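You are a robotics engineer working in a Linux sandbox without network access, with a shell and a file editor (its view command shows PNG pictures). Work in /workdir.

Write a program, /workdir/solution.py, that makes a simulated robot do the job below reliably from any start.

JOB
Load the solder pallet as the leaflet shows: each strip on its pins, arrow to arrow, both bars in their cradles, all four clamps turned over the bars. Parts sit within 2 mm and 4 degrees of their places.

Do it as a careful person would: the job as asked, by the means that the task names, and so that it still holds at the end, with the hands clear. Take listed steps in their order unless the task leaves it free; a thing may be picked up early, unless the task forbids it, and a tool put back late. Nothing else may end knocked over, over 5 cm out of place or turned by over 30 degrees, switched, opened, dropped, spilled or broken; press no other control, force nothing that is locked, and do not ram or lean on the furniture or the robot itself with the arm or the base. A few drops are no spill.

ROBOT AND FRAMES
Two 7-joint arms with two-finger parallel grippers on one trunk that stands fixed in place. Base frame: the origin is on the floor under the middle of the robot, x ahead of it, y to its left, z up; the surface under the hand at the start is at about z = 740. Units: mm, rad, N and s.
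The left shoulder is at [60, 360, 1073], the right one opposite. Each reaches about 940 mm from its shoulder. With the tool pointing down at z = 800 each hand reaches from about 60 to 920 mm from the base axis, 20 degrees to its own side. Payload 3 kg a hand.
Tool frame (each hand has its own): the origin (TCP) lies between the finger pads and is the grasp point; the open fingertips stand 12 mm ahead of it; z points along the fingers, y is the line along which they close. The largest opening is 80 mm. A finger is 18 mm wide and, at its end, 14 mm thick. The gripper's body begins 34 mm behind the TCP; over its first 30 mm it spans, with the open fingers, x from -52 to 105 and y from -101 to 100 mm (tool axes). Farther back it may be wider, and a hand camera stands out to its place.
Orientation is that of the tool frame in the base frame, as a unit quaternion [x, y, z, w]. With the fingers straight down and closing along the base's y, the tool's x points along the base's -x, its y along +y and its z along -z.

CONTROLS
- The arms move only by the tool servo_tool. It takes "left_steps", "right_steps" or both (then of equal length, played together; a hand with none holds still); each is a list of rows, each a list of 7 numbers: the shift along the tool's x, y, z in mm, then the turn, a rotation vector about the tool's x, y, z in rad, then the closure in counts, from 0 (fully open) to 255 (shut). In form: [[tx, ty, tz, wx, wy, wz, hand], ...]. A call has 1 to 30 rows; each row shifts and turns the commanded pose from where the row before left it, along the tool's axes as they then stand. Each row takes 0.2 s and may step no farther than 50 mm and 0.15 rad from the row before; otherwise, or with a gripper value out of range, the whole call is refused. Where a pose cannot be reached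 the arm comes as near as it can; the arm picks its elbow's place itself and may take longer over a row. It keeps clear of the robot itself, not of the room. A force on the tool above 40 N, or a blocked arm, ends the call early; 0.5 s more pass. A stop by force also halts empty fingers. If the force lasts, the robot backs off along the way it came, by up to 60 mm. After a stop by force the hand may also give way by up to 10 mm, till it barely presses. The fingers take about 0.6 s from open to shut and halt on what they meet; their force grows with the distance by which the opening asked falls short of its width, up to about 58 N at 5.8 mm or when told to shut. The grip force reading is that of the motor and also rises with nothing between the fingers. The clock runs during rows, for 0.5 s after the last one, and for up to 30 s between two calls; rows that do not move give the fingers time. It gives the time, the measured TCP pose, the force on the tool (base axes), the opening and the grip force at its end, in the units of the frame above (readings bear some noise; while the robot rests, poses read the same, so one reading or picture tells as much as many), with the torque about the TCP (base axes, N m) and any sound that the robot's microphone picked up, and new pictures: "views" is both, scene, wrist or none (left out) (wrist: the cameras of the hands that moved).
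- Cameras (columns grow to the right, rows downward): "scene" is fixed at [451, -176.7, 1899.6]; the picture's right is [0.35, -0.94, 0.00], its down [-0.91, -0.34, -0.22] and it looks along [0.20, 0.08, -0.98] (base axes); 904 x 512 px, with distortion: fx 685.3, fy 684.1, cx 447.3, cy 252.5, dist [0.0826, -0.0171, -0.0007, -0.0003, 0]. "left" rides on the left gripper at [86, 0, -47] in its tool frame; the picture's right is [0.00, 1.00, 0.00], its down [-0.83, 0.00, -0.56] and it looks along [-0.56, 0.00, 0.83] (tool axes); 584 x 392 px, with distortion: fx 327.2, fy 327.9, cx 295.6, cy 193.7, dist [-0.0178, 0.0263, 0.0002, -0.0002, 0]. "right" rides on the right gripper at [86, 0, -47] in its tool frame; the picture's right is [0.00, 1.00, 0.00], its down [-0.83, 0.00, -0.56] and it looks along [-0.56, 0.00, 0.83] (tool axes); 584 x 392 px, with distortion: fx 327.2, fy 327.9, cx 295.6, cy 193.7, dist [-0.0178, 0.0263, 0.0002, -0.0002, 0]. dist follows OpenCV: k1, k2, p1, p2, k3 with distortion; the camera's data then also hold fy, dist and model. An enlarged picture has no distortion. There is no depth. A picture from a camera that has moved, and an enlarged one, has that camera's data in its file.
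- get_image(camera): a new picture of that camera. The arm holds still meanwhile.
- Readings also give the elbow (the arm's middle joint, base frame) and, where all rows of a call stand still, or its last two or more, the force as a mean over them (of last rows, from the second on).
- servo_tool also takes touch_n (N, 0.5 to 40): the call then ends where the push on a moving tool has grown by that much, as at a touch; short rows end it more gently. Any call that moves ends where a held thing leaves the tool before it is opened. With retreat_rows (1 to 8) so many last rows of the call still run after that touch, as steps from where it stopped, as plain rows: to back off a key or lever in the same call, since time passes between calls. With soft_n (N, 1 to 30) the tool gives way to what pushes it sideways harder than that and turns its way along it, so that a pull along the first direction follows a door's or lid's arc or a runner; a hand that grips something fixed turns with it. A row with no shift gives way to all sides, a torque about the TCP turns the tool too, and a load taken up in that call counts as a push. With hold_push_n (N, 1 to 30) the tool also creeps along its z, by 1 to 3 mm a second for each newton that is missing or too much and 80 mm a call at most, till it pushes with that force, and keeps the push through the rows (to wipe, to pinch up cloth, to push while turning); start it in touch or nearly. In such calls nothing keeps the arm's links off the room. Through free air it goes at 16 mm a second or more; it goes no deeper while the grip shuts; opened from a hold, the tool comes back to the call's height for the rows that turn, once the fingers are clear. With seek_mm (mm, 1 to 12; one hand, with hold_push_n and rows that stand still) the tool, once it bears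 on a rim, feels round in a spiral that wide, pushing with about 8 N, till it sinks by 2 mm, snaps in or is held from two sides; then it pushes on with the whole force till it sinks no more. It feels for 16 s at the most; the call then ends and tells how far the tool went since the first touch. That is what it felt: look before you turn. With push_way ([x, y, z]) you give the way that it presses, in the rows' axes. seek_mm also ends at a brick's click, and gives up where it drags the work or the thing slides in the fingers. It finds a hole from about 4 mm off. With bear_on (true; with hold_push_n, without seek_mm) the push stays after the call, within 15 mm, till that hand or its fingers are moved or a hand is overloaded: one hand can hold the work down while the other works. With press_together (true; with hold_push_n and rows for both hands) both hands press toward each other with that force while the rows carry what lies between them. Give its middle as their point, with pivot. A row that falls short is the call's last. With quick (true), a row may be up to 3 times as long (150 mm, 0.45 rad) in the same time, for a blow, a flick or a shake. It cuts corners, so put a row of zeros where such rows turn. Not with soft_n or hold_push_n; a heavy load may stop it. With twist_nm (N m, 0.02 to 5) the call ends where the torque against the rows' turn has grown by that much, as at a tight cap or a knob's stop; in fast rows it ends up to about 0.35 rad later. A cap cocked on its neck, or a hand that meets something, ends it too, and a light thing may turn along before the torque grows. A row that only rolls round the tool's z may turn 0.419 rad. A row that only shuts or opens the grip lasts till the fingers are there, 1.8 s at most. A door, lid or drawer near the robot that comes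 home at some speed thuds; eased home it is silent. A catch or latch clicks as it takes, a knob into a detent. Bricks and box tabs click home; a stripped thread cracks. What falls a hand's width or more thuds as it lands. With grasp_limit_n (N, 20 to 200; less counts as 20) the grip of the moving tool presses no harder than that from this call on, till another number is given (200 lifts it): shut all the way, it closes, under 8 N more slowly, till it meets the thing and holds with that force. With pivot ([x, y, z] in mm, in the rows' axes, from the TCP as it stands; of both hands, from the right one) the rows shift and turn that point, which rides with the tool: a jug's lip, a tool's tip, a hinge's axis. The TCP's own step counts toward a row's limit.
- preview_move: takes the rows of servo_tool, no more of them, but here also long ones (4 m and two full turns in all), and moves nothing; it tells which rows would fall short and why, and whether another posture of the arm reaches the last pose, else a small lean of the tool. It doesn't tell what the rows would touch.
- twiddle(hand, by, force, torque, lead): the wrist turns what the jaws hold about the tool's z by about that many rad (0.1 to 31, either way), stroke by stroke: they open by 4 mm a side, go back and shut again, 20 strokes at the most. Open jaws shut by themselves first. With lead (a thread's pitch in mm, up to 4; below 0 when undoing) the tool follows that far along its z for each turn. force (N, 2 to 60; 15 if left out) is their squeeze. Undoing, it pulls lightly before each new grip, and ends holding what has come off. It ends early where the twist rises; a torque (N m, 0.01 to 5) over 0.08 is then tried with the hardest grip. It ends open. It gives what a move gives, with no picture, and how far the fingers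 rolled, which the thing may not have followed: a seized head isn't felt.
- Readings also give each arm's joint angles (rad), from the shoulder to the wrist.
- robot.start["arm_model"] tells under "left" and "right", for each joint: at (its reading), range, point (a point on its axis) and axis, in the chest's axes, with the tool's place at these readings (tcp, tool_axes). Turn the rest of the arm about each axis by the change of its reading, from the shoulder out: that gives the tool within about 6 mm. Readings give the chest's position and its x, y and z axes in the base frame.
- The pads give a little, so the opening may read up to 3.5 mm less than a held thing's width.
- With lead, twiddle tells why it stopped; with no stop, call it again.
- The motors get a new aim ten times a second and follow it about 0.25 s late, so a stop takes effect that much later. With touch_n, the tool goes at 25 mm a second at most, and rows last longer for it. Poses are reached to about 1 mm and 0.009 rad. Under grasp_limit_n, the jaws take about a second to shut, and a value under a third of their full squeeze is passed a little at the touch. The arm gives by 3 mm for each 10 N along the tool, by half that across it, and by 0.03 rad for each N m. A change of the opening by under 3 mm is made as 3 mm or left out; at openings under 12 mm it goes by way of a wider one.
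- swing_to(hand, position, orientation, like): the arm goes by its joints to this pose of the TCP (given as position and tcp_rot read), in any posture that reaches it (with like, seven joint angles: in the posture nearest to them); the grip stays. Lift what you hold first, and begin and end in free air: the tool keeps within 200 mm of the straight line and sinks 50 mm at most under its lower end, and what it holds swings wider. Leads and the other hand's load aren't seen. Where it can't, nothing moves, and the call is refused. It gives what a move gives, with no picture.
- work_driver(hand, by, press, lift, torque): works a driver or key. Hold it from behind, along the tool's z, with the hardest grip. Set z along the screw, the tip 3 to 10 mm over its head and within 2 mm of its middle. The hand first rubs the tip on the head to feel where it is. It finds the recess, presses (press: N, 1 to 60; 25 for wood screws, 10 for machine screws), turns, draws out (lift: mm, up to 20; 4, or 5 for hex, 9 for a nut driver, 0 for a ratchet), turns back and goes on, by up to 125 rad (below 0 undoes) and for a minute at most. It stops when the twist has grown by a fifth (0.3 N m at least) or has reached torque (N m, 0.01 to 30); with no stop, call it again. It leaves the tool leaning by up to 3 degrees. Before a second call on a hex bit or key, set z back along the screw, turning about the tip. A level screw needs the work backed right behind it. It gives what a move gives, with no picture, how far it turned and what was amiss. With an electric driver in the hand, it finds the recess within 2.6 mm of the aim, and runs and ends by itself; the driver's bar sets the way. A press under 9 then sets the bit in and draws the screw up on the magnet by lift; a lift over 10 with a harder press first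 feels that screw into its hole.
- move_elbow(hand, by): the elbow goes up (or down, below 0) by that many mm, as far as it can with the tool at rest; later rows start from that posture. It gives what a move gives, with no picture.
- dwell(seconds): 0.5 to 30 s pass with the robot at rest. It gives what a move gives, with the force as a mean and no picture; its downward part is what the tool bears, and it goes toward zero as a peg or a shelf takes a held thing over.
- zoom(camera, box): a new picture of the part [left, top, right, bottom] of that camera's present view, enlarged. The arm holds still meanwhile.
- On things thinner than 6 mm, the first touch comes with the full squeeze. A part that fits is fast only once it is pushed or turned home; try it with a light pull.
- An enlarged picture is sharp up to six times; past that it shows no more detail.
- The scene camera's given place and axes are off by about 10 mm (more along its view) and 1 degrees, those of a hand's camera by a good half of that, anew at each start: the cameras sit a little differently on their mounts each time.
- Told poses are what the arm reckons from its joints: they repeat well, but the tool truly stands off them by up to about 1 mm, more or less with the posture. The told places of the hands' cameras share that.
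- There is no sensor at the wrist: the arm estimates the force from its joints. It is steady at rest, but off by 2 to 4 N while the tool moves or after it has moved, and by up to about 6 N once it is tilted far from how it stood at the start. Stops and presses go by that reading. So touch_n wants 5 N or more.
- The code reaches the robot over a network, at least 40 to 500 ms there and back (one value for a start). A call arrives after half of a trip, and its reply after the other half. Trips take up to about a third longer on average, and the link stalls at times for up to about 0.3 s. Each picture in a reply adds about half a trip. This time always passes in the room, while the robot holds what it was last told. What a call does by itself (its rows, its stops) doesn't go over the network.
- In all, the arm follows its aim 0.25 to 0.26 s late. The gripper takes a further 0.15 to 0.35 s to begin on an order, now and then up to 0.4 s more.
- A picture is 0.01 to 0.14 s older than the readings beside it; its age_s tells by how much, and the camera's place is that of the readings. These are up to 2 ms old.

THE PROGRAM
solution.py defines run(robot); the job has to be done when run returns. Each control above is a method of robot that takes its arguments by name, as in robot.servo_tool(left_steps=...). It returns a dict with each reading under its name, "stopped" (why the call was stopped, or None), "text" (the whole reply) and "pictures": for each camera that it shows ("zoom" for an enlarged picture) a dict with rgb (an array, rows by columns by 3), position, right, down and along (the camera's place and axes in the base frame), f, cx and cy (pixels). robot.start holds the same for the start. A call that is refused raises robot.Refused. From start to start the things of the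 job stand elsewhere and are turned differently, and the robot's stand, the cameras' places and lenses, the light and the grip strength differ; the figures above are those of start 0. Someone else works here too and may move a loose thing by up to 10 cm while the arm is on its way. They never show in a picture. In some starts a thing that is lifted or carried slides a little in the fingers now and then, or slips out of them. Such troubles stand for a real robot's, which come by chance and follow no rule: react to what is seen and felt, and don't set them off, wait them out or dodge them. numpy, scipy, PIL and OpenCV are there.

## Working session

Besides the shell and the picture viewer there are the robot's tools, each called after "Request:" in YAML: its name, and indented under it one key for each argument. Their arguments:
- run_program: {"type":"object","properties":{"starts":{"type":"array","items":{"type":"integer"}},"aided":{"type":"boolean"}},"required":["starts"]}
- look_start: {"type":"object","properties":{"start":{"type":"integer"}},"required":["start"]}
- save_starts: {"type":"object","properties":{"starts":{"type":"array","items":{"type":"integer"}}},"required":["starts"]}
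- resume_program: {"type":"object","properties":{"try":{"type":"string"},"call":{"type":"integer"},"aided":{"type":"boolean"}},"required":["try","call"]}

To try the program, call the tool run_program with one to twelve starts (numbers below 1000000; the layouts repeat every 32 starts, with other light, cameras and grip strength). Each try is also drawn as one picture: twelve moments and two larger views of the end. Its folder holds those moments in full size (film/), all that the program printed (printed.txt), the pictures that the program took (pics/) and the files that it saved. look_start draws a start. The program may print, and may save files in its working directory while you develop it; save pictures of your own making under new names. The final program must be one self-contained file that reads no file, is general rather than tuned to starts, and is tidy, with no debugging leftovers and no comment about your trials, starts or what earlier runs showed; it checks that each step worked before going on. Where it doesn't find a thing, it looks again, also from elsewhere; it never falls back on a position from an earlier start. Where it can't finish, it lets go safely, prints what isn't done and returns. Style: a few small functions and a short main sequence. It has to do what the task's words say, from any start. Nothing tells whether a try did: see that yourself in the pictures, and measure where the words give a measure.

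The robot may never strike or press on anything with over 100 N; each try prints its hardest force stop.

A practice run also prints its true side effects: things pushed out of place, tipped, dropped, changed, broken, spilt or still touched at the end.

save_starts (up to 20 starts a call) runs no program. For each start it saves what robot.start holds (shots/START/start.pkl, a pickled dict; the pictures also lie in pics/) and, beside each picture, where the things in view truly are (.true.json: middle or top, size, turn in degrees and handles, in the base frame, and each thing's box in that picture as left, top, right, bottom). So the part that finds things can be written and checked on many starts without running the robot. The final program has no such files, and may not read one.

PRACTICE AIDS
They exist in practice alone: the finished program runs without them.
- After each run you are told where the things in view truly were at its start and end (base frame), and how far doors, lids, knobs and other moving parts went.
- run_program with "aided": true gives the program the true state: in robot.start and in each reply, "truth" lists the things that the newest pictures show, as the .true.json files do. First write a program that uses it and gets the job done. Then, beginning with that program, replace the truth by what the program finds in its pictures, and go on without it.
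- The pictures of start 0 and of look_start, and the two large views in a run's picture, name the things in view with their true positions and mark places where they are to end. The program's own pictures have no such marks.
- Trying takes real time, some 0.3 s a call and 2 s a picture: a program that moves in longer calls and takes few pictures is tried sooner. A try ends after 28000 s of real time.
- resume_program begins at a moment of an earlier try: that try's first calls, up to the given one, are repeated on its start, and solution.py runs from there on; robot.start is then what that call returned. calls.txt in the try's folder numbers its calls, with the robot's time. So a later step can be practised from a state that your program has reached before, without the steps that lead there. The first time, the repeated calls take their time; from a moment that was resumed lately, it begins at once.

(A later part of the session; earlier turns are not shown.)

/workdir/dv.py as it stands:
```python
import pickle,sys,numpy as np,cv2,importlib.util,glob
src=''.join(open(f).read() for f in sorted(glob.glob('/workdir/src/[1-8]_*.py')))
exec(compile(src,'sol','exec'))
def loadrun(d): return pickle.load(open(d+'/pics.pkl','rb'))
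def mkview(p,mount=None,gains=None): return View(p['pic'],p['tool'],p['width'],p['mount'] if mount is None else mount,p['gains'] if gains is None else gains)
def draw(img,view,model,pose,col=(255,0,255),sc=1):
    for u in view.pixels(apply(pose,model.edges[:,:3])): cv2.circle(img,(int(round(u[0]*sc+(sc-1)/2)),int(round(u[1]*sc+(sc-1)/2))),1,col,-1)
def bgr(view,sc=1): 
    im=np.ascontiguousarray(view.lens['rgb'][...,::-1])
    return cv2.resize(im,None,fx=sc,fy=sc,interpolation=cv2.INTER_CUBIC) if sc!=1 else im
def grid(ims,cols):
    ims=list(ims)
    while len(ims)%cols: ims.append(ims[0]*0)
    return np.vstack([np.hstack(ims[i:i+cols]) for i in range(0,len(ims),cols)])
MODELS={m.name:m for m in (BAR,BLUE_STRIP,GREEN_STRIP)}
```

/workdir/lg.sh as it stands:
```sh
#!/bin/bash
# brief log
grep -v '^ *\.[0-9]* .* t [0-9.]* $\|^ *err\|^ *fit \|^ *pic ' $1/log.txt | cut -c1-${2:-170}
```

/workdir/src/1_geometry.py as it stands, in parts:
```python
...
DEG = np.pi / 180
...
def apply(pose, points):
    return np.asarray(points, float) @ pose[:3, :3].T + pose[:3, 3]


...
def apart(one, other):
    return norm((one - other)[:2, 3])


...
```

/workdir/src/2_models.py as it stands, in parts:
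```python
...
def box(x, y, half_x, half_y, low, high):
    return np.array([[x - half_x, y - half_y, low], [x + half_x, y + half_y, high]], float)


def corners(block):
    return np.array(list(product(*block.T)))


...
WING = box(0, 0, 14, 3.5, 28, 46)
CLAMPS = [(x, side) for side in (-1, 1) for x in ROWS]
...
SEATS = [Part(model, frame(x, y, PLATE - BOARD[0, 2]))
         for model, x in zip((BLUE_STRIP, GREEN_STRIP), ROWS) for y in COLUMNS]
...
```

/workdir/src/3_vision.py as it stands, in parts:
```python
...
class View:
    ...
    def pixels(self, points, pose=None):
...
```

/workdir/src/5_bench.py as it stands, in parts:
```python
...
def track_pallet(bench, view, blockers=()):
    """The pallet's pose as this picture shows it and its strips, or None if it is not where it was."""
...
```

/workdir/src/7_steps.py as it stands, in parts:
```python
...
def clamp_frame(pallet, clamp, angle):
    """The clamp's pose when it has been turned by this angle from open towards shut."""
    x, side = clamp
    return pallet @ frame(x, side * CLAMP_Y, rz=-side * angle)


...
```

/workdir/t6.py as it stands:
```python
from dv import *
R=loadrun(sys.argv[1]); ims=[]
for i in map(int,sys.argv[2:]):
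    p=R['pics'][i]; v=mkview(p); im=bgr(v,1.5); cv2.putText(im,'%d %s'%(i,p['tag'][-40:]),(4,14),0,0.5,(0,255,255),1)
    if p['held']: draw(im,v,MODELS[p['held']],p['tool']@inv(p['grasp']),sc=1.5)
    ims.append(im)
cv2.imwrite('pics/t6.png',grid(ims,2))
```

```bash
cd /workdir && ls runs runs/014_start13 | head -60 && python3 t6.py runs/014_start13 114 119 120 122 && grep -n "clamp" runs/014_start13/log.txt | cut -c1-150 | head -120
```

```text
runs:
002_start1
004_start0
005_start0
006_start0
007_start0
008_start38
008_start49
008_start52
009_start2
010_start2
011_start13
011_start2
011_start30
011_start9
012_start13
012_start30
013_start13
014_start13
014_start30

runs/014_start13:
calls.txt
film
film.png
log.txt
pics
pics.pkl
printed.txt
solution.py
892:>close_clamp  (60 -1)
899:    fit clamp [722.4 -238.4 739.8 h0.8 t0.0] 0.82 0.00 0 649
900:    fit clamp [722.4 -238.4 739.8 h0.8 t0.0] 0.82 0.00 0 649
901:    fit clamp [722.4 -238.4 739.8 h-1.3 t0.0] 0.74 0.00 0 582
902:    fit clamp [722.4 -238.3 739.8 h-0.3 t0.0] 0.94 0.00 0 715
903:    fit clamp [722.4 -238.3 739.8 h1.2 t0.0] 0.94 0.00 0 670
904:    fit clamp [722.3 -238.4 739.8 h84.7 t0.0] 0.06 0.00 0 11
905:    fit clamp [722.3 -238.4 739.8 h90.3 t0.0] 0.03 0.00 0 5
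906:  <clamp_angle -0.01 0.3s
918:    fit clamp [722.1 -239.0 740.2 h33.6 t0.0] 0.09 0.00 0 31
919:    fit clamp [722.0 -239.0 740.2 h34.0 t0.0] 0.12 0.00 0 36
920:    fit clamp [722.1 -239.0 740.2 h32.5 t0.0] 0.12 0.00 0 36
921:    fit clamp [722.3 -239.0 740.2 h88.6 t0.0] 0.88 0.00 0 826
922:    fit clamp [722.1 -239.0 740.2 h90.6 t0.0] 0.47 0.00 0 479
923:    fit clamp [722.1 -239.0 740.2 h90.7 t0.0] 0.47 0.00 0 500
924:    fit clamp [722.1 -239.0 740.2 h90.8 t0.0] 0.47 0.00 0 497
925:  <clamp_angle 1.54 0.3s
926:<close_clamp None 0.6s
927:>close_clamp  (-60 -1)
934:    fit clamp [602.4 -239.5 739.8 h-0.3 t0.0] 0.59 0.00 0 440
935:    fit clamp [602.4 -239.5 739.8 h-0.3 t0.0] 0.62 0.00 0 462
936:    fit clamp [602.4 -239.5 739.8 h0.4 t0.0] 0.47 0.00 0 531
937:    fit clamp [602.4 -239.4 739.8 h-0.1 t0.0] 0.68 0.00 0 486
938:    fit clamp [602.4 -239.4 739.8 h0.1 t0.0] 0.65 0.00 0 457
939:    fit clamp [602.4 -239.5 739.8 h67.2 t0.0] 0.06 0.00 0 10
940:    fit clamp [602.4 -239.5 739.8 h90.4 t0.0] 0.00 0.00 0 0
941:  <clamp_angle None 0.2s
952:    fit clamp [602.4 -239.6 739.9 h0.8 t0.0] 0.53 0.00 0 639
953:    fit clamp [602.4 -239.6 739.9 h0.8 t0.0] 0.53 0.00 0 641
954:    fit clamp [602.4 -239.6 739.9 h0.6 t0.0] 0.53 0.00 0 643
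955:    fit clamp [602.4 -239.5 739.9 h0.4 t0.0] 0.71 0.00 0 539
956:    fit clamp [602.4 -239.5 739.9 h1.2 t0.0] 0.82 0.00 0 678
957:    fit clamp [602.4 -239.6 740.0 h64.9 t0.0] 0.09 0.00 0 27
958:    fit clamp [602.4 -239.6 739.9 h76.3 t0.0] 0.03 0.00 0 5
959:  <clamp_angle 0.01 0.3s
971:    fit clamp [601.2 -239.0 739.3 h3.8 t0.0] 0.12 0.00 0 39
972:    fit clamp [601.2 -239.0 739.3 h30.9 t0.0] 0.21 0.00 0 98
973:    fit clamp [601.2 -239.0 739.3 h63.4 t0.0] 0.18 0.00 0 187
974:    fit clamp [601.5 -239.1 739.3 h89.8 t0.0] 0.62 0.00 0 944
975:    fit clamp [601.4 -239.0 739.3 h90.6 t0.0] 0.56 0.00 0 932
976:    fit clamp [601.4 -239.0 739.3 h90.8 t0.0] 0.56 0.00 0 934
977:    fit clamp [601.4 -239.0 739.3 h90.7 t0.0] 0.50 0.00 0 849
978:  <clamp_angle 1.57 0.3s
979:<close_clamp None 1.3s
980:>close_clamp  (60 1)
987:    fit clamp [720.1 -1.3 739.9 h0.7 t0.1] 0.85 0.00 0 748
988:    fit clamp [720.1 -1.2 739.9 h-0.1 t0.1] 0.91 0.00 0 801
989:    fit clamp [720.1 -1.2 739.9 h-0.6 t0.1] 0.91 0.00 0 769
990:    fit clamp [720.1 -1.1 739.9 h-2.1 t0.1] 0.74 0.00 0 637
991:    fit clamp [720.1 -1.0 739.9 h-9.1 t0.1] 0.50 0.00 0 302
992:    fit clamp [720.1 -1.1 739.9 h-76.0 t0.1] 0.06 0.00 0 14
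993:    fit clamp [720.1 -1.1 739.9 h-89.7 t0.1] 0.00 0.00 0 0
994:  <clamp_angle 0.01 0.3s
1006:    fit clamp [720.7 -2.5 739.5 h-14.6 t0.0] 0.15 0.00 0 60
1007:    fit clamp [720.7 -2.5 739.5 h-14.3 t0.0] 0.18 0.00 0 76
1008:    fit clamp [720.7 -2.5 739.5 h-90.8 t0.0] 0.62 0.00 0 604
1009:    fit clamp [720.7 -2.5 739.5 h-92.5 t0.0] 0.56 0.00 0 637
1010:    fit clamp [720.7 -2.5 739.5 h-93.1 t0.0] 0.59 0.00 0 733
1011:    fit clamp [720.7 -2.5 739.5 h-93.0 t0.0] 0.59 0.00 0 723
1012:    fit clamp [720.7 -2.5 739.5 h-93.6 t0.0] 0.56 0.00 0 711
1013:  <clamp_angle None 0.3s
1020:    fit clamp [720.9 -2.7 740.1 h-1.0 t0.1] 0.00 0.00 0 0
1021:    fit clamp [720.9 -2.7 740.1 h-50.9 t0.1] 0.15 0.00 0 66
1022:    fit clamp [720.9 -2.7 740.1 h-62.6 t0.1] 0.24 0.00 0 103
1023:    fit clamp [721.0 -2.7 740.0 h-73.9 t0.1] 0.29 0.00 0 163
1024:    fit clamp [721.0 -2.7 740.0 h-92.2 t0.1] 0.50 0.00 0 355
1025:    fit clamp [721.0 -2.7 740.0 h-92.4 t0.1] 0.50 0.00 0 354
1026:    fit clamp [721.0 -2.7 740.0 h-92.5 t0.1] 0.50 0.00 0 354
1027:  <clamp_angle None 0.2s
1038:    fit clamp [721.1 -2.4 740.2 h-1.0 t0.1] 0.00 0.00 0 0
1039:    fit clamp [721.1 -2.4 740.2 h-56.0 t0.1] 0.15 0.00 0 68
1040:    fit clamp [721.1 -2.4 740.1 h-68.7 t0.1] 0.32 0.00 0 164
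1041:    fit clamp [721.1 -2.4 740.1 h-76.2 t0.1] 0.26 0.00 0 173
1042:    fit clamp [721.2 -2.4 740.1 h-93.8 t0.1] 0.41 0.00 0 350
1043:    fit clamp [721.2 -2.4 740.1 h-93.5 t0.1] 0.47 0.00 0 395
1044:    fit clamp [721.2 -2.4 740.1 h-93.4 t0.1] 0.50 0.00 0 420
1045:  <clamp_angle None 0.3s
1056:    fit clamp [721.1 -2.5 740.2 h-1.0 t0.1] 0.00 0.00 0 0
1057:    fit clamp [721.2 -2.5 740.1 h-63.7 t0.1] 0.26 0.00 0 130
1058:    fit clamp [721.2 -2.5 740.1 h-65.6 t0.1] 0.21 0.00 0 117
1059:    fit clamp [721.3 -2.5 740.0 h-88.6 t0.1] 0.47 0.00 0 341
1060:    fit clamp [721.3 -2.5 740.0 h-91.0 t0.1] 0.50 0.00 0 394
1061:    fit clamp [721.3 -2.5 740.0 h-91.1 t0.1] 0.50 0.00 0 394
1062:    fit clamp [721.3 -2.5 740.0 h-90.8 t0.1] 0.50 0.00 0 394
1063:  <clamp_angle None 0.2s
1074:    fit clamp [720.9 -2.5 740.1 h-1.0 t0.1] 0.00 0.00 0 0
1075:    fit clamp [720.9 -2.5 740.1 h-22.9 t0.1] 0.09 0.00 0 19
1076:    fit clamp [721.0 -2.5 740.0 h-69.7 t0.1] 0.32 0.00 0 162
1077:    fit clamp [721.0 -2.5 740.0 h-76.7 t0.1] 0.32 0.00 0 188
1078:    fit clamp [721.1 -2.5 739.9 h-91.8 t0.1] 0.50 0.00 0 391
1079:    fit clamp [721.1 -2.5 739.9 h-92.2 t0.1] 0.50 0.00 0 389
1080:    fit clamp [721.1 -2.5 739.9 h-92.0 t0.1] 0.50 0.00 0 392
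1081:  <clamp_angle None 0.2s
1092:    fit clamp [721.0 -2.6 739.9 h-0.9 t0.1] 0.00 0.00 0 0
1093:    fit clamp [721.0 -2.6 739.9 h-56.8 t0.1] 0.21 0.00 0 97
1094:    fit clamp [721.0 -2.6 739.9 h-69.3 t0.1] 0.32 0.00 0 182
1095:    fit clamp [721.1 -2.6 739.8 h-85.1 t0.1] 0.44 0.00 0 248
1096:    fit clamp [721.2 -2.6 739.8 h-91.4 t0.1] 0.50 0.00 0 401
1097:    fit clamp [721.2 -2.6 739.8 h-91.5 t0.1] 0.50 0.00 0 401
1098:    fit clamp [721.2 -2.6 739.8 h-92.0 t0.1] 0.50 0.00 0 401
1099:  <clamp_angle None 0.2s
```

View /workdir/pics/t6.png

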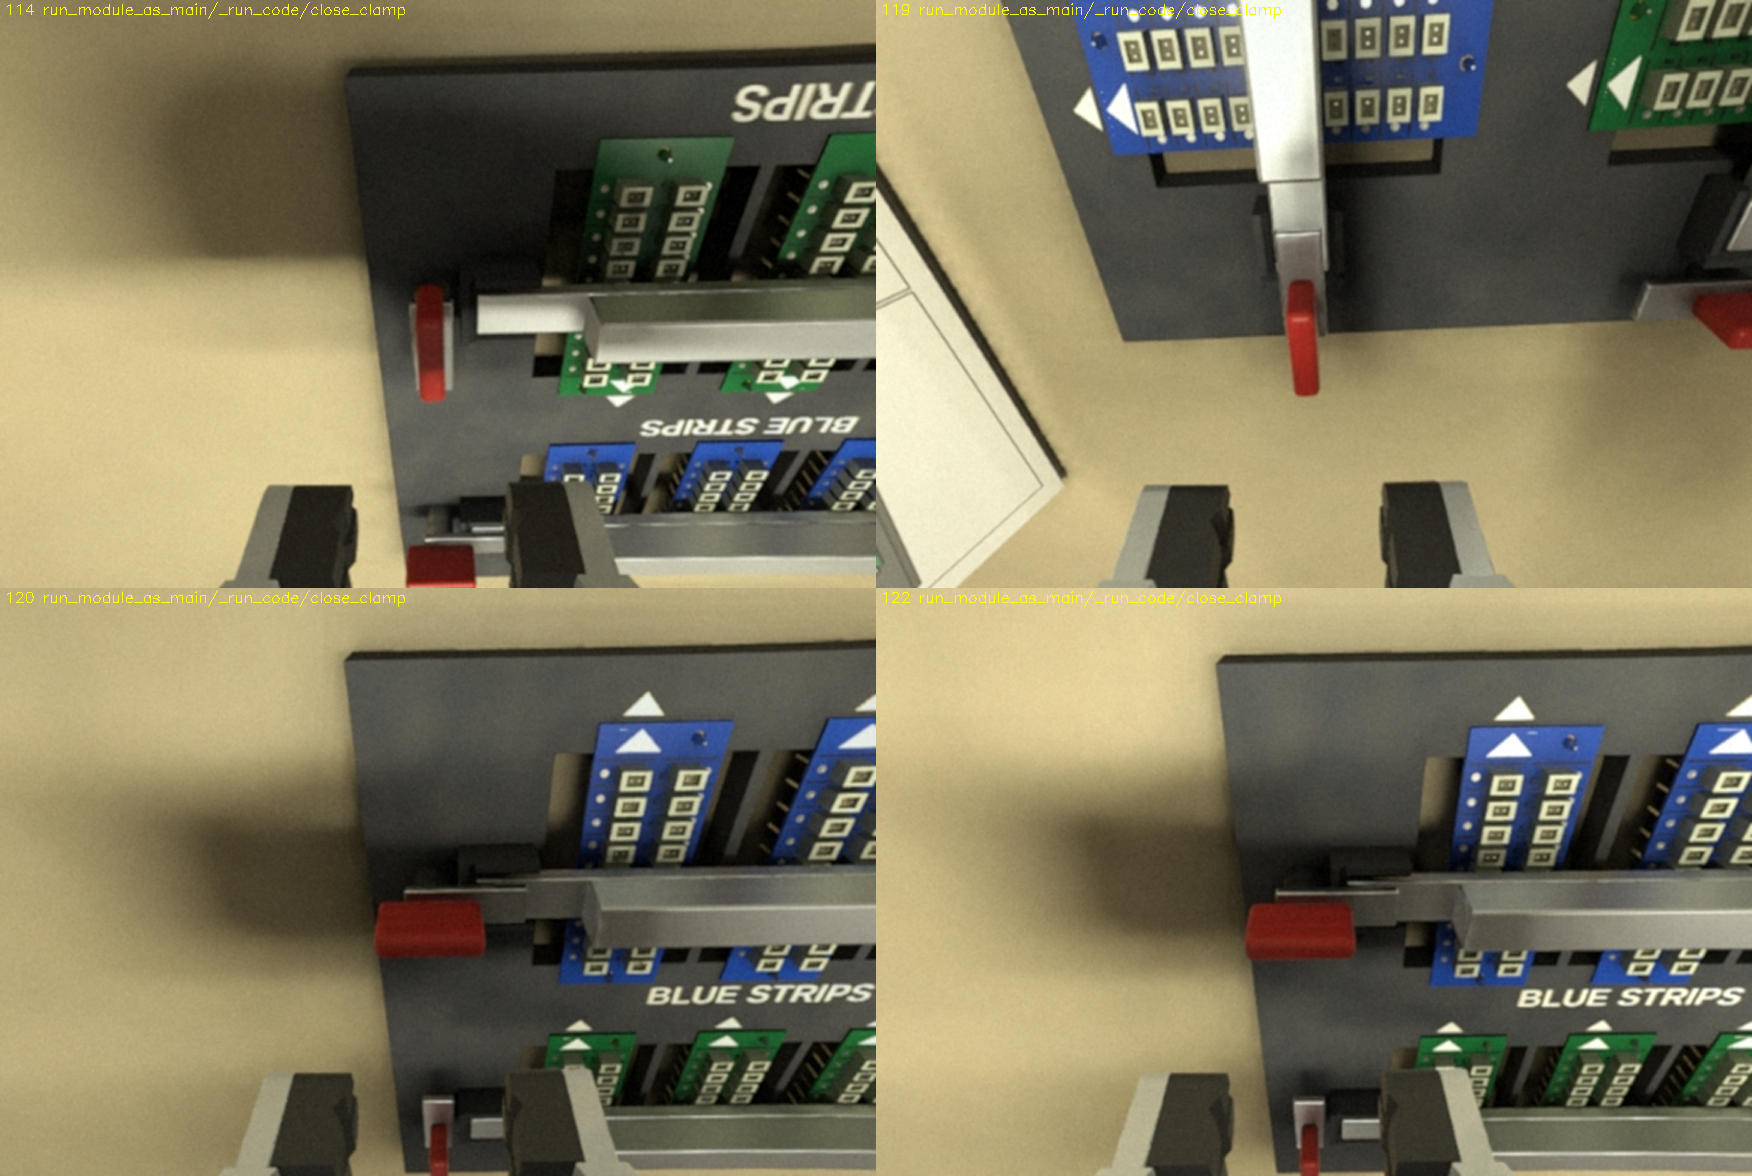

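```bash
cd /workdir && cat > t10.py <<'EOF'
from dv import *
class B(Bench):
    def __init__(s,p): s.pallet=p['pallet']; s.filled={SEATS[i] for i in p['filled']}; s.loose=[]
def sil(view,pose,block):
    hull=cv2.convexHull(np.int32(16*view.pixels(apply(pose,corners(block)))))
    return cv2.fillConvexPoly(np.zeros(view.open.shape,np.uint8),hull,1,shift=4)*view.open>0
for run in sys.argv[1:]:
  R=loadrun(run)
  for i,p in enumerate(R['pics']):
    if not p['tag'].endswith('close_clamp'): continue
    v=mkview(p); b=B(p); pal=track_pallet(b,v)
    if pal is None: print(i,None); continue
    clamp=min(CLAMPS,key=lambda c:apart(clamp_frame(pal,c,0),p['tool']))
    red=(v.rgb[...,0]>1.8*v.rgb[...,1]+5)&sil(v,clamp_frame(pal,clamp,0),box(0,0,20,20,26,48))
    out=[]
    for W in (WING,box(0,0,14,3.5,28,45),box(0,0,13.5,3.2,28,45.5)):
        sc=[]
        A=np.arange(-10,101,1)
        for a in A:
            s=sil(v,clamp_frame(pal,clamp,a*DEG),W); sc.append((s&red).sum()/max((s|red).sum(),1))
        k=np.argmax(sc); out.append('%4d %.2f (%.2f %.2f)'%(A[k],sc[k],sc[max(k-5,0)],sc[min(k+5,110)]))
    print(i,clamp,*out)
EOF
python3 t10.py runs/014_start13 runs/014_start30
```

```text
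112 (60, -1)   -1 0.70 (0.63 0.64)   -1 0.72 (0.65 0.66)   -1 0.77 (0.68 0.70)
113 (60, -1)   92 0.72 (0.67 0.63)   92 0.74 (0.69 0.65)   91 0.80 (0.71 0.70)
114 (-60, -1)   -3 0.73 (0.63 0.69)   -2 0.75 (0.66 0.68)   -2 0.82 (0.68 0.73)
116 (-60, -1)   -3 0.73 (0.62 0.71)   -3 0.75 (0.63 0.73)   -1 0.83 (0.71 0.73)
117 (-60, -1)   91 0.76 (0.68 0.70)   90 0.78 (0.68 0.74)   92 0.84 (0.76 0.71)
118 (60, 1)    1 0.77 (0.68 0.71)    2 0.80 (0.73 0.70)    3 0.84 (0.79 0.70)
119 (60, 1)   92 0.75 (0.68 0.67)   92 0.77 (0.70 0.68)   92 0.84 (0.76 0.69)
120 (60, 1)   88 0.78 (0.77 0.78)   88 0.82 (0.80 0.81)   90 0.81 (0.80 0.81)
122 (60, 1)   89 0.78 (0.77 0.77)   89 0.82 (0.81 0.81)   92 0.82 (0.81 0.81)
124 (60, 1)   90 0.78 (0.78 0.77)   90 0.82 (0.81 0.81)   91 0.83 (0.81 0.82)
126 (60, 1)   90 0.78 (0.78 0.77)   91 0.82 (0.81 0.80)   92 0.83 (0.81 0.81)
128 (60, 1)   89 0.78 (0.76 0.77)   89 0.81 (0.80 0.80)   91 0.82 (0.81 0.81)
69 (60, -1)    0 0.70 (0.62 0.62)    0 0.71 (0.63 0.64)    0 0.76 (0.65 0.68)
70 (60, -1)   91 0.72 (0.65 0.66)   93 0.74 (0.71 0.63)   91 0.80 (0.69 0.70)
71 (-60, -1)   -1 0.74 (0.65 0.67)   -1 0.76 (0.67 0.69)   -1 0.81 (0.69 0.73)
72 (-60, -1)   88 0.75 (0.65 0.72)   88 0.77 (0.67 0.74)   90 0.83 (0.74 0.72)
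73 (60, 1)    2 0.77 (0.69 0.68)    2 0.79 (0.71 0.69)    2 0.85 (0.76 0.71)
74 (60, 1)   94 0.76 (0.68 0.63)   94 0.79 (0.70 0.65)   92 0.83 (0.73 0.72)
75 (60, 1)   90 0.82 (0.80 0.81)   90 0.86 (0.84 0.84)   91 0.86 (0.84 0.85)
77 (60, 1)   90 0.81 (0.80 0.80)   94 0.84 (0.84 0.83)   90 0.86 (0.84 0.85)
79 (60, 1)   90 0.82 (0.81 0.81)   87 0.85 (0.84 0.85)   90 0.86 (0.85 0.85)
81 (60, 1)   90 0.82 (0.80 0.80)   94 0.85 (0.84 0.83)   91 0.86 (0.84 0.85)
83 (60, 1)   89 0.81 (0.79 0.80)   91 0.84 (0.83 0.83)   90 0.85 (0.83 0.84)
```

```bash
cd /workdir && ./lg.sh runs/014_start13 | sed -n 170,260p
```

```text
    <find_held [604.4 -121.1 761.4 h90.2 t1.3] 0.1s
    slide bar [0.45, -0.15, -0.15, -0.02, -0.23, 0.09]
    <find_held [604.3 -121.4 799.6 h90.2 t0.5] 0.1s
    slide bar [-0.52, -0.05, -0.36, -0.01, -0.17, 0.08]
    <track_pallet [664.4 -119.6 740.3 h0.4 t0.0] 0.1s
    <find_held [604.5 -118.9 799.1 h90.4 t0.2] 0.1s
    slide bar [0.16, -0.12, 0.28, -0.03, -0.05, 0.3]
    <track_pallet [664.3 -119.0 740.4 h0.3 t0.0] 0.1s
    <find_held [604.1 -110.2 799.1 h90.2 t0.1] 0.1s
    slide bar [8.32, 0.0, -0.23, 0.01, -0.04, -0.16]
    <track_pallet [664.2 -118.7 740.5 h0.3 t0.0] 0.1s
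  <seat_part False 1.5s
  >set_aside  left
    >put_down  left [480.0 -90.0 739.5 h90.0 t0.0]
      <find_held [480.1 -88.1 765.3 h90.2 t0.2] 0.1s
      slide bar [0.22, 0.0, -0.62, -0.01, 0.22, 0.07]
      .262 l [480.7 -74.8 759.0 h-90.2 t1.5] w 13.50 F [-0.4, -0.7, 3.1] j [1.2, 0.8, -0.4, 1.9, 0.5, 0.6, -1.1] t 534.70 STOP stopped in row 16 (left hand): the force on
    <put_down True 0.1s
  <set_aside None 0.1s
  >survey 
    >check_seats 
      >search_pallet 
      <search_pallet  0.3s
      <track_pallet [662.8 -119.3 739.6 h-0.2 t0.0] 0.1s
      <is_seated True 0.0s
      <is_seated True 0.0s
      <is_seated True 0.0s
      <is_seated True 0.0s
      <track_pallet [662.4 -120.1 739.9 h-0.2 t0.0] 0.1s
      <is_seated False 0.0s
      <is_seated True 0.0s
      <is_seated True 0.0s
      <is_seated True 0.0s
    <check_seats None 0.8s
  <survey None 4.6s
  <plan Carry(right bar[480.2 -99.3 739.5 h89.6 t0.0] [-25.0 0.0 18.0 h0.0 t0.0] c0.0 None) 0.0s
  >pick  Carry(right bar[480.2 -99.3 739.5 h89.6 t0.0] [-25.0 0.0 18.0 h0.0 t0.0] c0.0 None)
    <spot_again True 0.4s
  <pick True 0.4s
  >seat_part  right bar[-60.0 0.0 19.0 h90.0 t0.0]
    <find_held [603.1 -119.4 798.7 h88.9 t0.7] 0.1s
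    slide bar [-0.44, 0.02, -0.73, -0.03, -0.91, 0.69]
    <track_pallet [662.4 -120.0 739.6 h-0.3 t0.0] 0.1s
    <find_held [602.6 -118.9 760.4 h89.6 t1.7] 0.1s
    slide bar [-0.34, 0.51, -0.94, 0.02, -0.88, -0.0]
    <find_held [603.1 -119.8 799.6 h89.9 t0.9] 0.1s
    slide bar [-0.11, -0.34, -0.46, -0.03, -0.45, 0.03]
    <track_pallet [662.0 -120.1 739.5 h-0.1 t0.0] 0.1s
    .301 r [602.5 -145.3 778.9 h90.7 t1.3] w 13.50 F [-0.3, 0.9, 1.1] j [0.7, 0.6, -0.3, 2.0, 0.4, 0.5, -1.4] t 613.90 STOP stopped in row 10 (right hand): the force on t
    <find_held [602.0 -120.4 798.8 h89.9 t0.5] 0.1s
    slide bar [0.02, 0.05, -0.01, 0.02, -0.58, 0.04]
    <track_pallet [661.7 -120.3 739.5 h-0.1 t0.0] 0.1s
    <find_held [602.0 -119.7 759.7 h89.7 t1.0] 0.1s
    slide bar [-0.17, -0.02, -0.12, 0.01, -0.72, 0.04]
    <find_held [601.5 -120.6 798.3 h89.9 t0.2] 0.1s
    slide bar [0.04, -0.2, -0.13, -0.01, -0.28, 0.13]
    <track_pallet [661.7 -120.4 739.6 h-0.1 t0.0] 0.1s
    <find_held [602.1 -119.7 760.3 h89.6 t1.0] 0.1s
    slide bar [-0.03, 0.03, -0.02, 0.04, -0.15, -0.08]
    <find_held [601.5 -120.3 799.0 h89.9 t0.2] 0.1s
    slide bar [0.16, 0.08, -0.18, 0.02, 0.02, 0.12]
    <track_pallet [661.3 -120.5 739.6 h-0.0 t0.0] 0.1s
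    .324 r [602.0 -145.3 778.6 h90.7 t3.2] w 13.50 F [-0.1, 1.2, 0.8] j [0.8, 0.6, -0.4, 2.0, 0.3, 0.5, -1.4] t 646.50 STOP stopped in row 10 (right hand): the force on t
  <seat_part False 1.6s
  >set_aside  right
    >put_down  right [600.0 -330.0 739.5 h0.0 t0.0]
      <find_held [600.0 -330.3 765.4 h0.0 t0.1] 0.1s
      slide bar [-0.23, -0.6, 0.1, -0.04, -0.03, -0.1]
    <put_down True 0.1s
  <set_aside None 0.2s
  >survey 
    >check_seats 
      >search_pallet 
      <search_pallet  0.3s
      <track_pallet [661.8 -119.8 739.7 h0.0 t0.0] 0.1s
      <is_seated True 0.0s
      <is_seated True 0.0s
      <is_seated True 0.0s
      <is_seated True 0.0s
      <track_pallet [661.4 -120.6 740.0 h0.0 t0.0] 0.1s
      <is_seated False 0.0s
      <is_seated True 0.0s
      <is_seated True 0.0s
      <is_seated True 0.0s
    <check_seats None 0.9s
  <survey None 4.5s
  <plan Carry(right bar[599.8 -331.0 739.5 h0.6 t0.0] [-25.0 0.0 18.0 h0.0 t0.0] c0.0 None) 0.0s
  >pick  Carry(right bar[599.8 -331.0 739.5 h0.6 t0.0] [-25.0 0.0 18.0 h0.0 t0.0] c0.0 None)
    <spot_again True 0.4s
  <pick True 0.4s
  >seat_part  right bar[-60.0 0.0 19.0 h90.0 t0.0]
```

```bash
cd /workdir && grep -n "" runs/014_start13/log.txt | sed -n '/load  bar\[-60/,/close_clamp/p' | grep -v " fit pallet" | cut -c1-175 | head -130
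```

```text
482:>load  bar[-60.0 0.0 19.0 h90.0 t0.0]
483:  <plan Carry(left bar[626.0 255.7 739.5 h101.5 t0.0] [25.0 -0.0 18.0 h180.0 t0.0] c0.0 None) 0.0s
484:  >pick  Carry(left bar[626.0 255.7 739.5 h101.5 t0.0] [25.0 -0.0 18.0 h180.0 t0.0] c0.0 None)
485:    .221 r [379.6 -428.3 1050.8 h-0.1 t0.3] w 18.40 F [-0.7, -1.6, 0.6] j [0.3, -0.8, -0.5, 2.7, -0.4, 1.1, 0.1] t 466.50 
486:    .222 l [621.7 280.2 847.5 h-78.6 t0.0] w 22.40 F [-1.0, -0.3, -0.8] j [0.8, 0.5, -0.6, 2.1, 0.5, 0.6, -1.6] t 470.90 
487:      pic 71
488:    <spot_again True 0.4s
489:    .224 l [621.9 280.5 779.5 h-78.9 t0.2] w 22.40 F [1.0, -0.6, 1.1] j [0.7, 0.7, -0.5, 2.1, 0.6, 0.5, -1.7] t 474.10 
490:    err [0.43, 0.19, 0.01, 0.16, 0.02, 0.07]
491:    .225 l [621.7 279.9 757.8 h-78.9 t0.4] w 22.40 F [-1.1, -1.2, 0.7] j [0.7, 0.7, -0.5, 2.1, 0.6, 0.5, -1.7] t 476.80 
492:    .226 l [621.6 279.8 757.9 h-78.9 t0.4] w 13.50 F [-2.2, -0.8, 2.8] j [0.7, 0.7, -0.5, 2.1, 0.6, 0.5, -1.7] t 478.00 
493:    .227 l [621.6 279.8 783.0 h-79.0 t0.4] w 13.50 F [-0.9, -0.5, -2.1] j [0.7, 0.6, -0.5, 2.1, 0.6, 0.5, -1.6] t 479.50 
494:  <pick True 0.4s
495:  >seat_part  left bar[-60.0 0.0 19.0 h90.0 t0.0]
496:    .228 l [603.0 -96.3 815.9 h-90.3 t0.7] w 13.50 F [-2.2, 0.1, -1.4] j [1.1, 0.9, -0.5, 1.5, 0.5, 0.8, -1.1] t 483.70 
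497:    pic 72
498:      fit bar [603.0 -121.0 798.1 h89.9 t0.9] 0.69 0.77 34 4833
499:    <find_held [603.0 -121.0 798.1 h89.9 t0.9] 0.1s
500:    slide bar [0.07, -0.21, -0.61, -0.01, -0.87, -0.19]
503:    <track_pallet [664.4 -119.5 740.3 h0.4 t0.0] 0.1s
504:    .230 l [603.4 -94.3 795.9 h-89.8 t1.0] w 13.50 F [0.9, -0.6, -0.3] j [1.1, 0.9, -0.5, 1.5, 0.5, 0.8, -1.1] t 485.90 
505:    err [1.17, -0.9, -0.45, -0.22, -0.09, 0.01]
506:    .231 l [604.3 -96.0 790.3 h-89.8 t1.3] w 13.50 F [1.7, 0.4, -0.9] j [1.1, 0.9, -0.4, 1.5, 0.5, 0.9, -1.1] t 487.00 
507:    err [-0.54, -0.01, 0.13, 0.43, 0.4, 0.01]
508:    .232 l [605.1 -95.0 785.9 h-89.8 t1.1] w 13.50 F [0.0, -1.0, -0.5] j [1.1, 0.9, -0.4, 1.5, 0.5, 0.8, -1.1] t 488.20 
509:    err [0.46, 0.8, 0.05, -0.14, -0.01, 0.01]
510:    .233 l [604.6 -96.2 777.5 h-89.9 t0.4] w 13.50 F [-1.0, 0.2, 1.9] j [1.0, 1.0, -0.4, 1.5, 0.5, 0.8, -1.1] t 490.90 
511:    pic 73
512:      fit bar [604.8 -121.4 760.1 h90.3 t1.4] 0.76 0.75 33 5040
513:    <find_held [604.8 -121.4 760.1 h90.3 t1.4] 0.2s
514:    slide bar [-0.45, 0.12, -0.4, 0.01, -0.61, 0.06]
515:    .235 l [604.0 -95.5 791.4 h-89.8 t0.8] w 13.50 F [0.8, -1.5, -1.4] j [1.1, 0.9, -0.4, 1.5, 0.5, 0.8, -1.1] t 492.90 
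516:    .236 l [604.1 -95.4 815.9 h-89.8 t1.3] w 13.50 F [-0.4, -1.1, -1.1] j [1.1, 0.9, -0.4, 1.5, 0.4, 0.9, -1.1] t 494.80 
517:    pic 74
518:      fit bar [604.0 -120.3 798.8 h90.4 t0.4] 0.98 0.75 33 5764
519:    <find_held [604.0 -120.3 798.8 h90.4 t0.4] 0.1s
520:    slide bar [-0.02, -0.3, -0.77, -0.01, -0.05, -0.03]
523:    <track_pallet [664.4 -119.6 740.4 h0.4 t0.0] 0.1s
524:    .238 l [604.3 -95.2 794.9 h-89.8 t1.8] w 13.50 F [-0.1, -0.6, -0.2] j [1.1, 0.9, -0.5, 1.5, 0.5, 0.9, -1.1] t 496.90 
525:    err [0.11, -0.12, -0.28, 0.1, 0.22, 0.03]
526:    .239 l [604.9 -94.7 789.4 h-89.3 t1.3] w 13.50 F [0.1, -0.8, -1.7] j [1.1, 0.9, -0.5, 1.5, 0.5, 0.8, -1.1] t 498.10 
527:    err [0.59, 0.48, 0.24, 0.11, -0.26, -0.46]
528:    .240 l [604.5 -95.0 784.8 h-90.2 t1.9] w 13.50 F [-0.3, -0.8, -0.5] j [1.1, 1.0, -0.5, 1.5, 0.5, 0.8, -1.1] t 499.20 
529:    err [0.29, 0.08, 0.33, -0.23, 0.22, 0.35]
530:    .241 l [604.6 -96.5 778.1 h-89.9 t0.7] w 13.50 F [-0.7, -1.0, 3.0] j [1.0, 1.0, -0.4, 1.5, 0.5, 0.8, -1.1] t 502.00 
531:    pic 75
532:      fit bar [604.4 -121.1 761.4 h90.2 t1.3] 0.98 0.75 33 6737
533:    <find_held [604.4 -121.1 761.4 h90.2 t1.3] 0.1s
534:    slide bar [0.45, -0.15, -0.15, -0.02, -0.23, 0.09]
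535:    .243 l [604.2 -95.6 791.1 h-89.8 t1.5] w 13.50 F [-0.5, 0.3, -2.2] j [1.1, 0.9, -0.5, 1.5, 0.5, 0.8, -1.1] t 503.80 
536:    .244 l [604.5 -96.5 816.3 h-89.8 t1.5] w 13.50 F [-0.1, 0.7, -1.6] j [1.1, 0.9, -0.5, 1.5, 0.4, 0.9, -1.1] t 505.70 
537:    pic 76
538:      fit bar [604.3 -121.4 799.6 h90.2 t0.5] 1.00 0.75 33 6203
539:    <find_held [604.3 -121.4 799.6 h90.2 t0.5] 0.1s
540:    slide bar [-0.52, -0.05, -0.36, -0.01, -0.17, 0.08]
543:    <track_pallet [664.4 -119.6 740.3 h0.4 t0.0] 0.1s
544:    .246 l [604.6 -95.2 794.5 h-89.3 t2.1] w 13.50 F [0.1, -1.3, -0.6] j [1.1, 0.9, -0.4, 1.5, 0.4, 0.9, -1.1] t 507.80 
545:    err [0.09, -0.01, -0.26, 0.01, 0.06, -0.31]
546:    .247 l [604.5 -95.3 788.9 h-89.8 t2.1] w 13.50 F [0.4, -1.3, -1.6] j [1.1, 0.9, -0.4, 1.5, 0.4, 0.9, -1.1] t 509.00 
547:    err [-0.03, -0.12, 0.34, 0.08, 0.14, 0.17]
548:    .248 l [604.6 -95.1 784.4 h-89.8 t2.1] w 13.50 F [-0.1, -1.1, -1.3] j [1.0, 1.0, -0.4, 1.5, 0.4, 0.8, -1.1] t 510.10 
549:    err [0.17, -0.01, 0.35, 0.08, 0.14, 0.17]
550:    .249 l [604.5 -95.5 778.4 h-89.6 t1.2] w 13.50 F [-2.0, -1.6, 3.4] j [1.0, 1.0, -0.4, 1.5, 0.4, 0.8, -1.1] t 512.90 
551:    .250 l [605.0 -95.0 790.6 h-89.3 t2.2] w 13.50 F [0.8, -0.2, -1.9] j [1.1, 0.9, -0.5, 1.5, 0.5, 0.9, -1.1] t 514.20 
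552:    .251 l [604.6 -94.4 816.3 h-89.3 t2.1] w 13.50 F [-0.4, -0.9, -0.6] j [1.1, 0.9, -0.5, 1.5, 0.4, 0.9, -1.1] t 516.20 
553:    pic 77
554:      fit bar [604.5 -118.9 799.1 h90.4 t0.2] 0.98 0.75 33 6094
555:    <find_held [604.5 -118.9 799.1 h90.4 t0.2] 0.1s
556:    slide bar [0.16, -0.12, 0.28, -0.03, -0.05, 0.3]
559:    <track_pallet [664.3 -119.0 740.4 h0.3 t0.0] 0.1s
560:    .253 l [604.9 -95.1 794.4 h-89.3 t2.1] w 13.50 F [0.4, -0.8, -0.1] j [1.1, 0.9, -0.5, 1.5, 0.4, 0.9, -1.1] t 518.30 
561:    err [-0.32, 0.4, 0.19, -0.19, 0.02, -0.09]
562:    .254 l [604.0 -95.0 790.1 h-89.4 t1.9] w 13.50 F [-0.3, -0.4, -1.6] j [1.1, 0.9, -0.4, 1.5, 0.4, 0.9, -1.1] t 519.50 
563:    err [-0.19, -0.49, -0.51, 0.3, -0.14, -0.09]
564:    .255 l [604.8 -95.6 784.8 h-89.7 t2.1] w 13.50 F [0.7, -0.4, -2.5] j [1.1, 1.0, -0.4, 1.5, 0.4, 0.8, -1.1] t 520.80 
565:    err [-0.83, 0.3, 0.27, -0.03, 0.02, 0.23]
566:    .256 l [604.8 -94.9 779.3 h-89.8 t1.7] w 13.50 F [0.0, -1.5, 4.5] j [1.0, 1.0, -0.4, 1.5, 0.4, 0.8, -1.1] t 523.60 
567:    .257 l [604.3 -94.1 791.0 h-89.7 t2.1] w 13.50 F [-0.5, -0.6, -4.1] j [1.1, 0.9, -0.4, 1.5, 0.4, 0.9, -1.1] t 524.90 
568:    .258 l [604.5 -94.0 815.8 h-89.7 t2.1] w 13.50 F [0.2, -1.8, -0.6] j [1.1, 0.9, -0.5, 1.5, 0.4, 0.9, -1.1] t 526.90 
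569:    pic 78
570:      fit bar [604.1 -110.2 799.1 h90.2 t0.1] 0.65 0.73 32 4755
571:    <find_held [604.1 -110.2 799.1 h90.2 t0.1] 0.1s
572:    slide bar [8.32, 0.0, -0.23, 0.01, -0.04, -0.16]
575:    <track_pallet [664.2 -118.7 740.5 h0.3 t0.0] 0.1s
576:  <seat_part False 1.5s
577:  >set_aside  left
578:    >put_down  left [480.0 -90.0 739.5 h90.0 t0.0]
579:      .260 l [480.5 -72.1 781.4 h-89.7 t2.1] w 13.50 F [0.0, -0.9, -1.3] j [1.3, 0.7, -0.5, 2.0, 0.5, 0.6, -1.1] t 530.30 
580:      pic 79
581:        fit bar [480.1 -88.1 765.3 h90.2 t0.2] 0.65 0.76 32 2669
582:      <find_held [480.1 -88.1 765.3 h90.2 t0.2] 0.1s
583:      slide bar [0.22, 0.0, -0.62, -0.01, 0.22, 0.07]
584:      .262 l [480.7 -74.8 759.0 h-90.2 t1.5] w 13.50 F [-0.4, -0.7, 3.1] j [1.2, 0.8, -0.4, 1.9, 0.5, 0.6, -1.1] t 534.70 STOP stopped in row 16 (left hand): the force on 
585:      .263 l [480.7 -74.9 759.0 h-90.2 t1.5] w 18.50 F [0.4, -1.0, 2.3] j [1.2, 0.8, -0.4, 1.9, 0.5, 0.6, -1.1] t 536.10 
586:      .264 l [480.6 -74.8 808.9 h-90.2 t1.5] w 18.50 F [0.0, -0.3, -1.7] j [1.3, 0.6, -0.5, 2.0, 0.4, 0.6, -1.0] t 538.00 
587:    <put_down True 0.1s
588:  <set_aside None 0.1s
589:  >survey 
590:    >check_seats 
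591:      >search_pallet 
592:        .265 l [379.7 430.8 1048.7 h-0.1 t0.2] w 18.50 F [-1.2, -0.3, 0.6] j [0.6, -0.9, -0.7, 2.7, -0.6, 1.2, 0.3] t 542.60 
593:        .266 r [576.0 -151.6 1057.2 h21.5 t10.1] w 79.50 F [-0.5, 1.2, 0.7] j [0.6, 0.1, -0.3, 1.9, 0.0, 1.3, -0.0] t 546.80 
594:        pic 80
595:      <search_pallet  0.3s
596:      .268 r [726.5 -118.2 860.7 h19.8 t15.0] w 79.50 F [-1.1, 0.2, 0.8] j [0.5, 0.9, -0.2, 1.1, 0.2, 1.3, -0.1] t 550.40 
597:      pic 81
600:      <track_pallet [662.8 -119.3 739.6 h-0.2 t0.0] 0.1s
601:        fit bar [722.4 -119.3 758.6 h89.7 t0.0] 0.90 0.80 35 14873
602:      <is_seated True 0.0s
603:        fit blue strip [722.7 -177.6 742.4 h-0.2 t0.0] 1.00 0.98 55 5155
604:      <is_seated True 0.0s
605:        fit blue strip [723.1 -119.5 742.4 h-0.3 t0.0] 1.00 0.95 53 4283
606:      <is_seated True 0.0s
607:        fit blue strip [723.1 -61.9 742.4 h-0.3 t0.0] 1.00 0.98 55 5002
608:      <is_seated True 0.0s
609:      .270 r [617.3 -111.4 855.1 h23.5 t20.2] w 79.50 F [-1.0, -0.5, 1.3] j [0.6, 0.7, -0.2, 1.6, 0.1, 1.2, -0.1] t 553.40 
610:      pic 82
613:      <track_pallet [662.4 -120.1 739.9 h-0.2 t0.0] 0.1s
614:        fit bar [601.8 -118.7 758.9 h89.6 t0.0] 0.25 0.70 31 1854
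615:      <is_seated False 0.0s
616:        fit green strip [602.1 -177.9 742.7 h-0.3 t0.0] 1.00 1.00 80 5869
617:      <is_seated True 0.0s
618:        fit green strip [602.4 -119.9 742.7 h-0.0 t0.0] 1.00 0.99 79 4408
619:      <is_seated True 0.0s
620:        fit green strip [602.6 -61.8 742.8 h-0.1 t0.0] 1.00 1.00 80 4718
621:      <is_seated True 0.0s
622:    <check_seats None 0.8s
623:    .272 r [559.1 -449.5 1078.9 h-10.2 t9.9] w 79.50 F [-1.2, -0.8, 0.4] j [0.4, -0.0, -0.6, 2.0, -0.0, 1.3, 0.0] t 557.80 
624:    pic 83
625:    .274 r [560.2 -258.0 1077.9 h11.0 t10.1] w 79.50 F [0.3, 0.1, 0.5] j [0.5, -0.0, -0.3, 2.0, -0.0, 1.3, 0.0] t 561.60 
```

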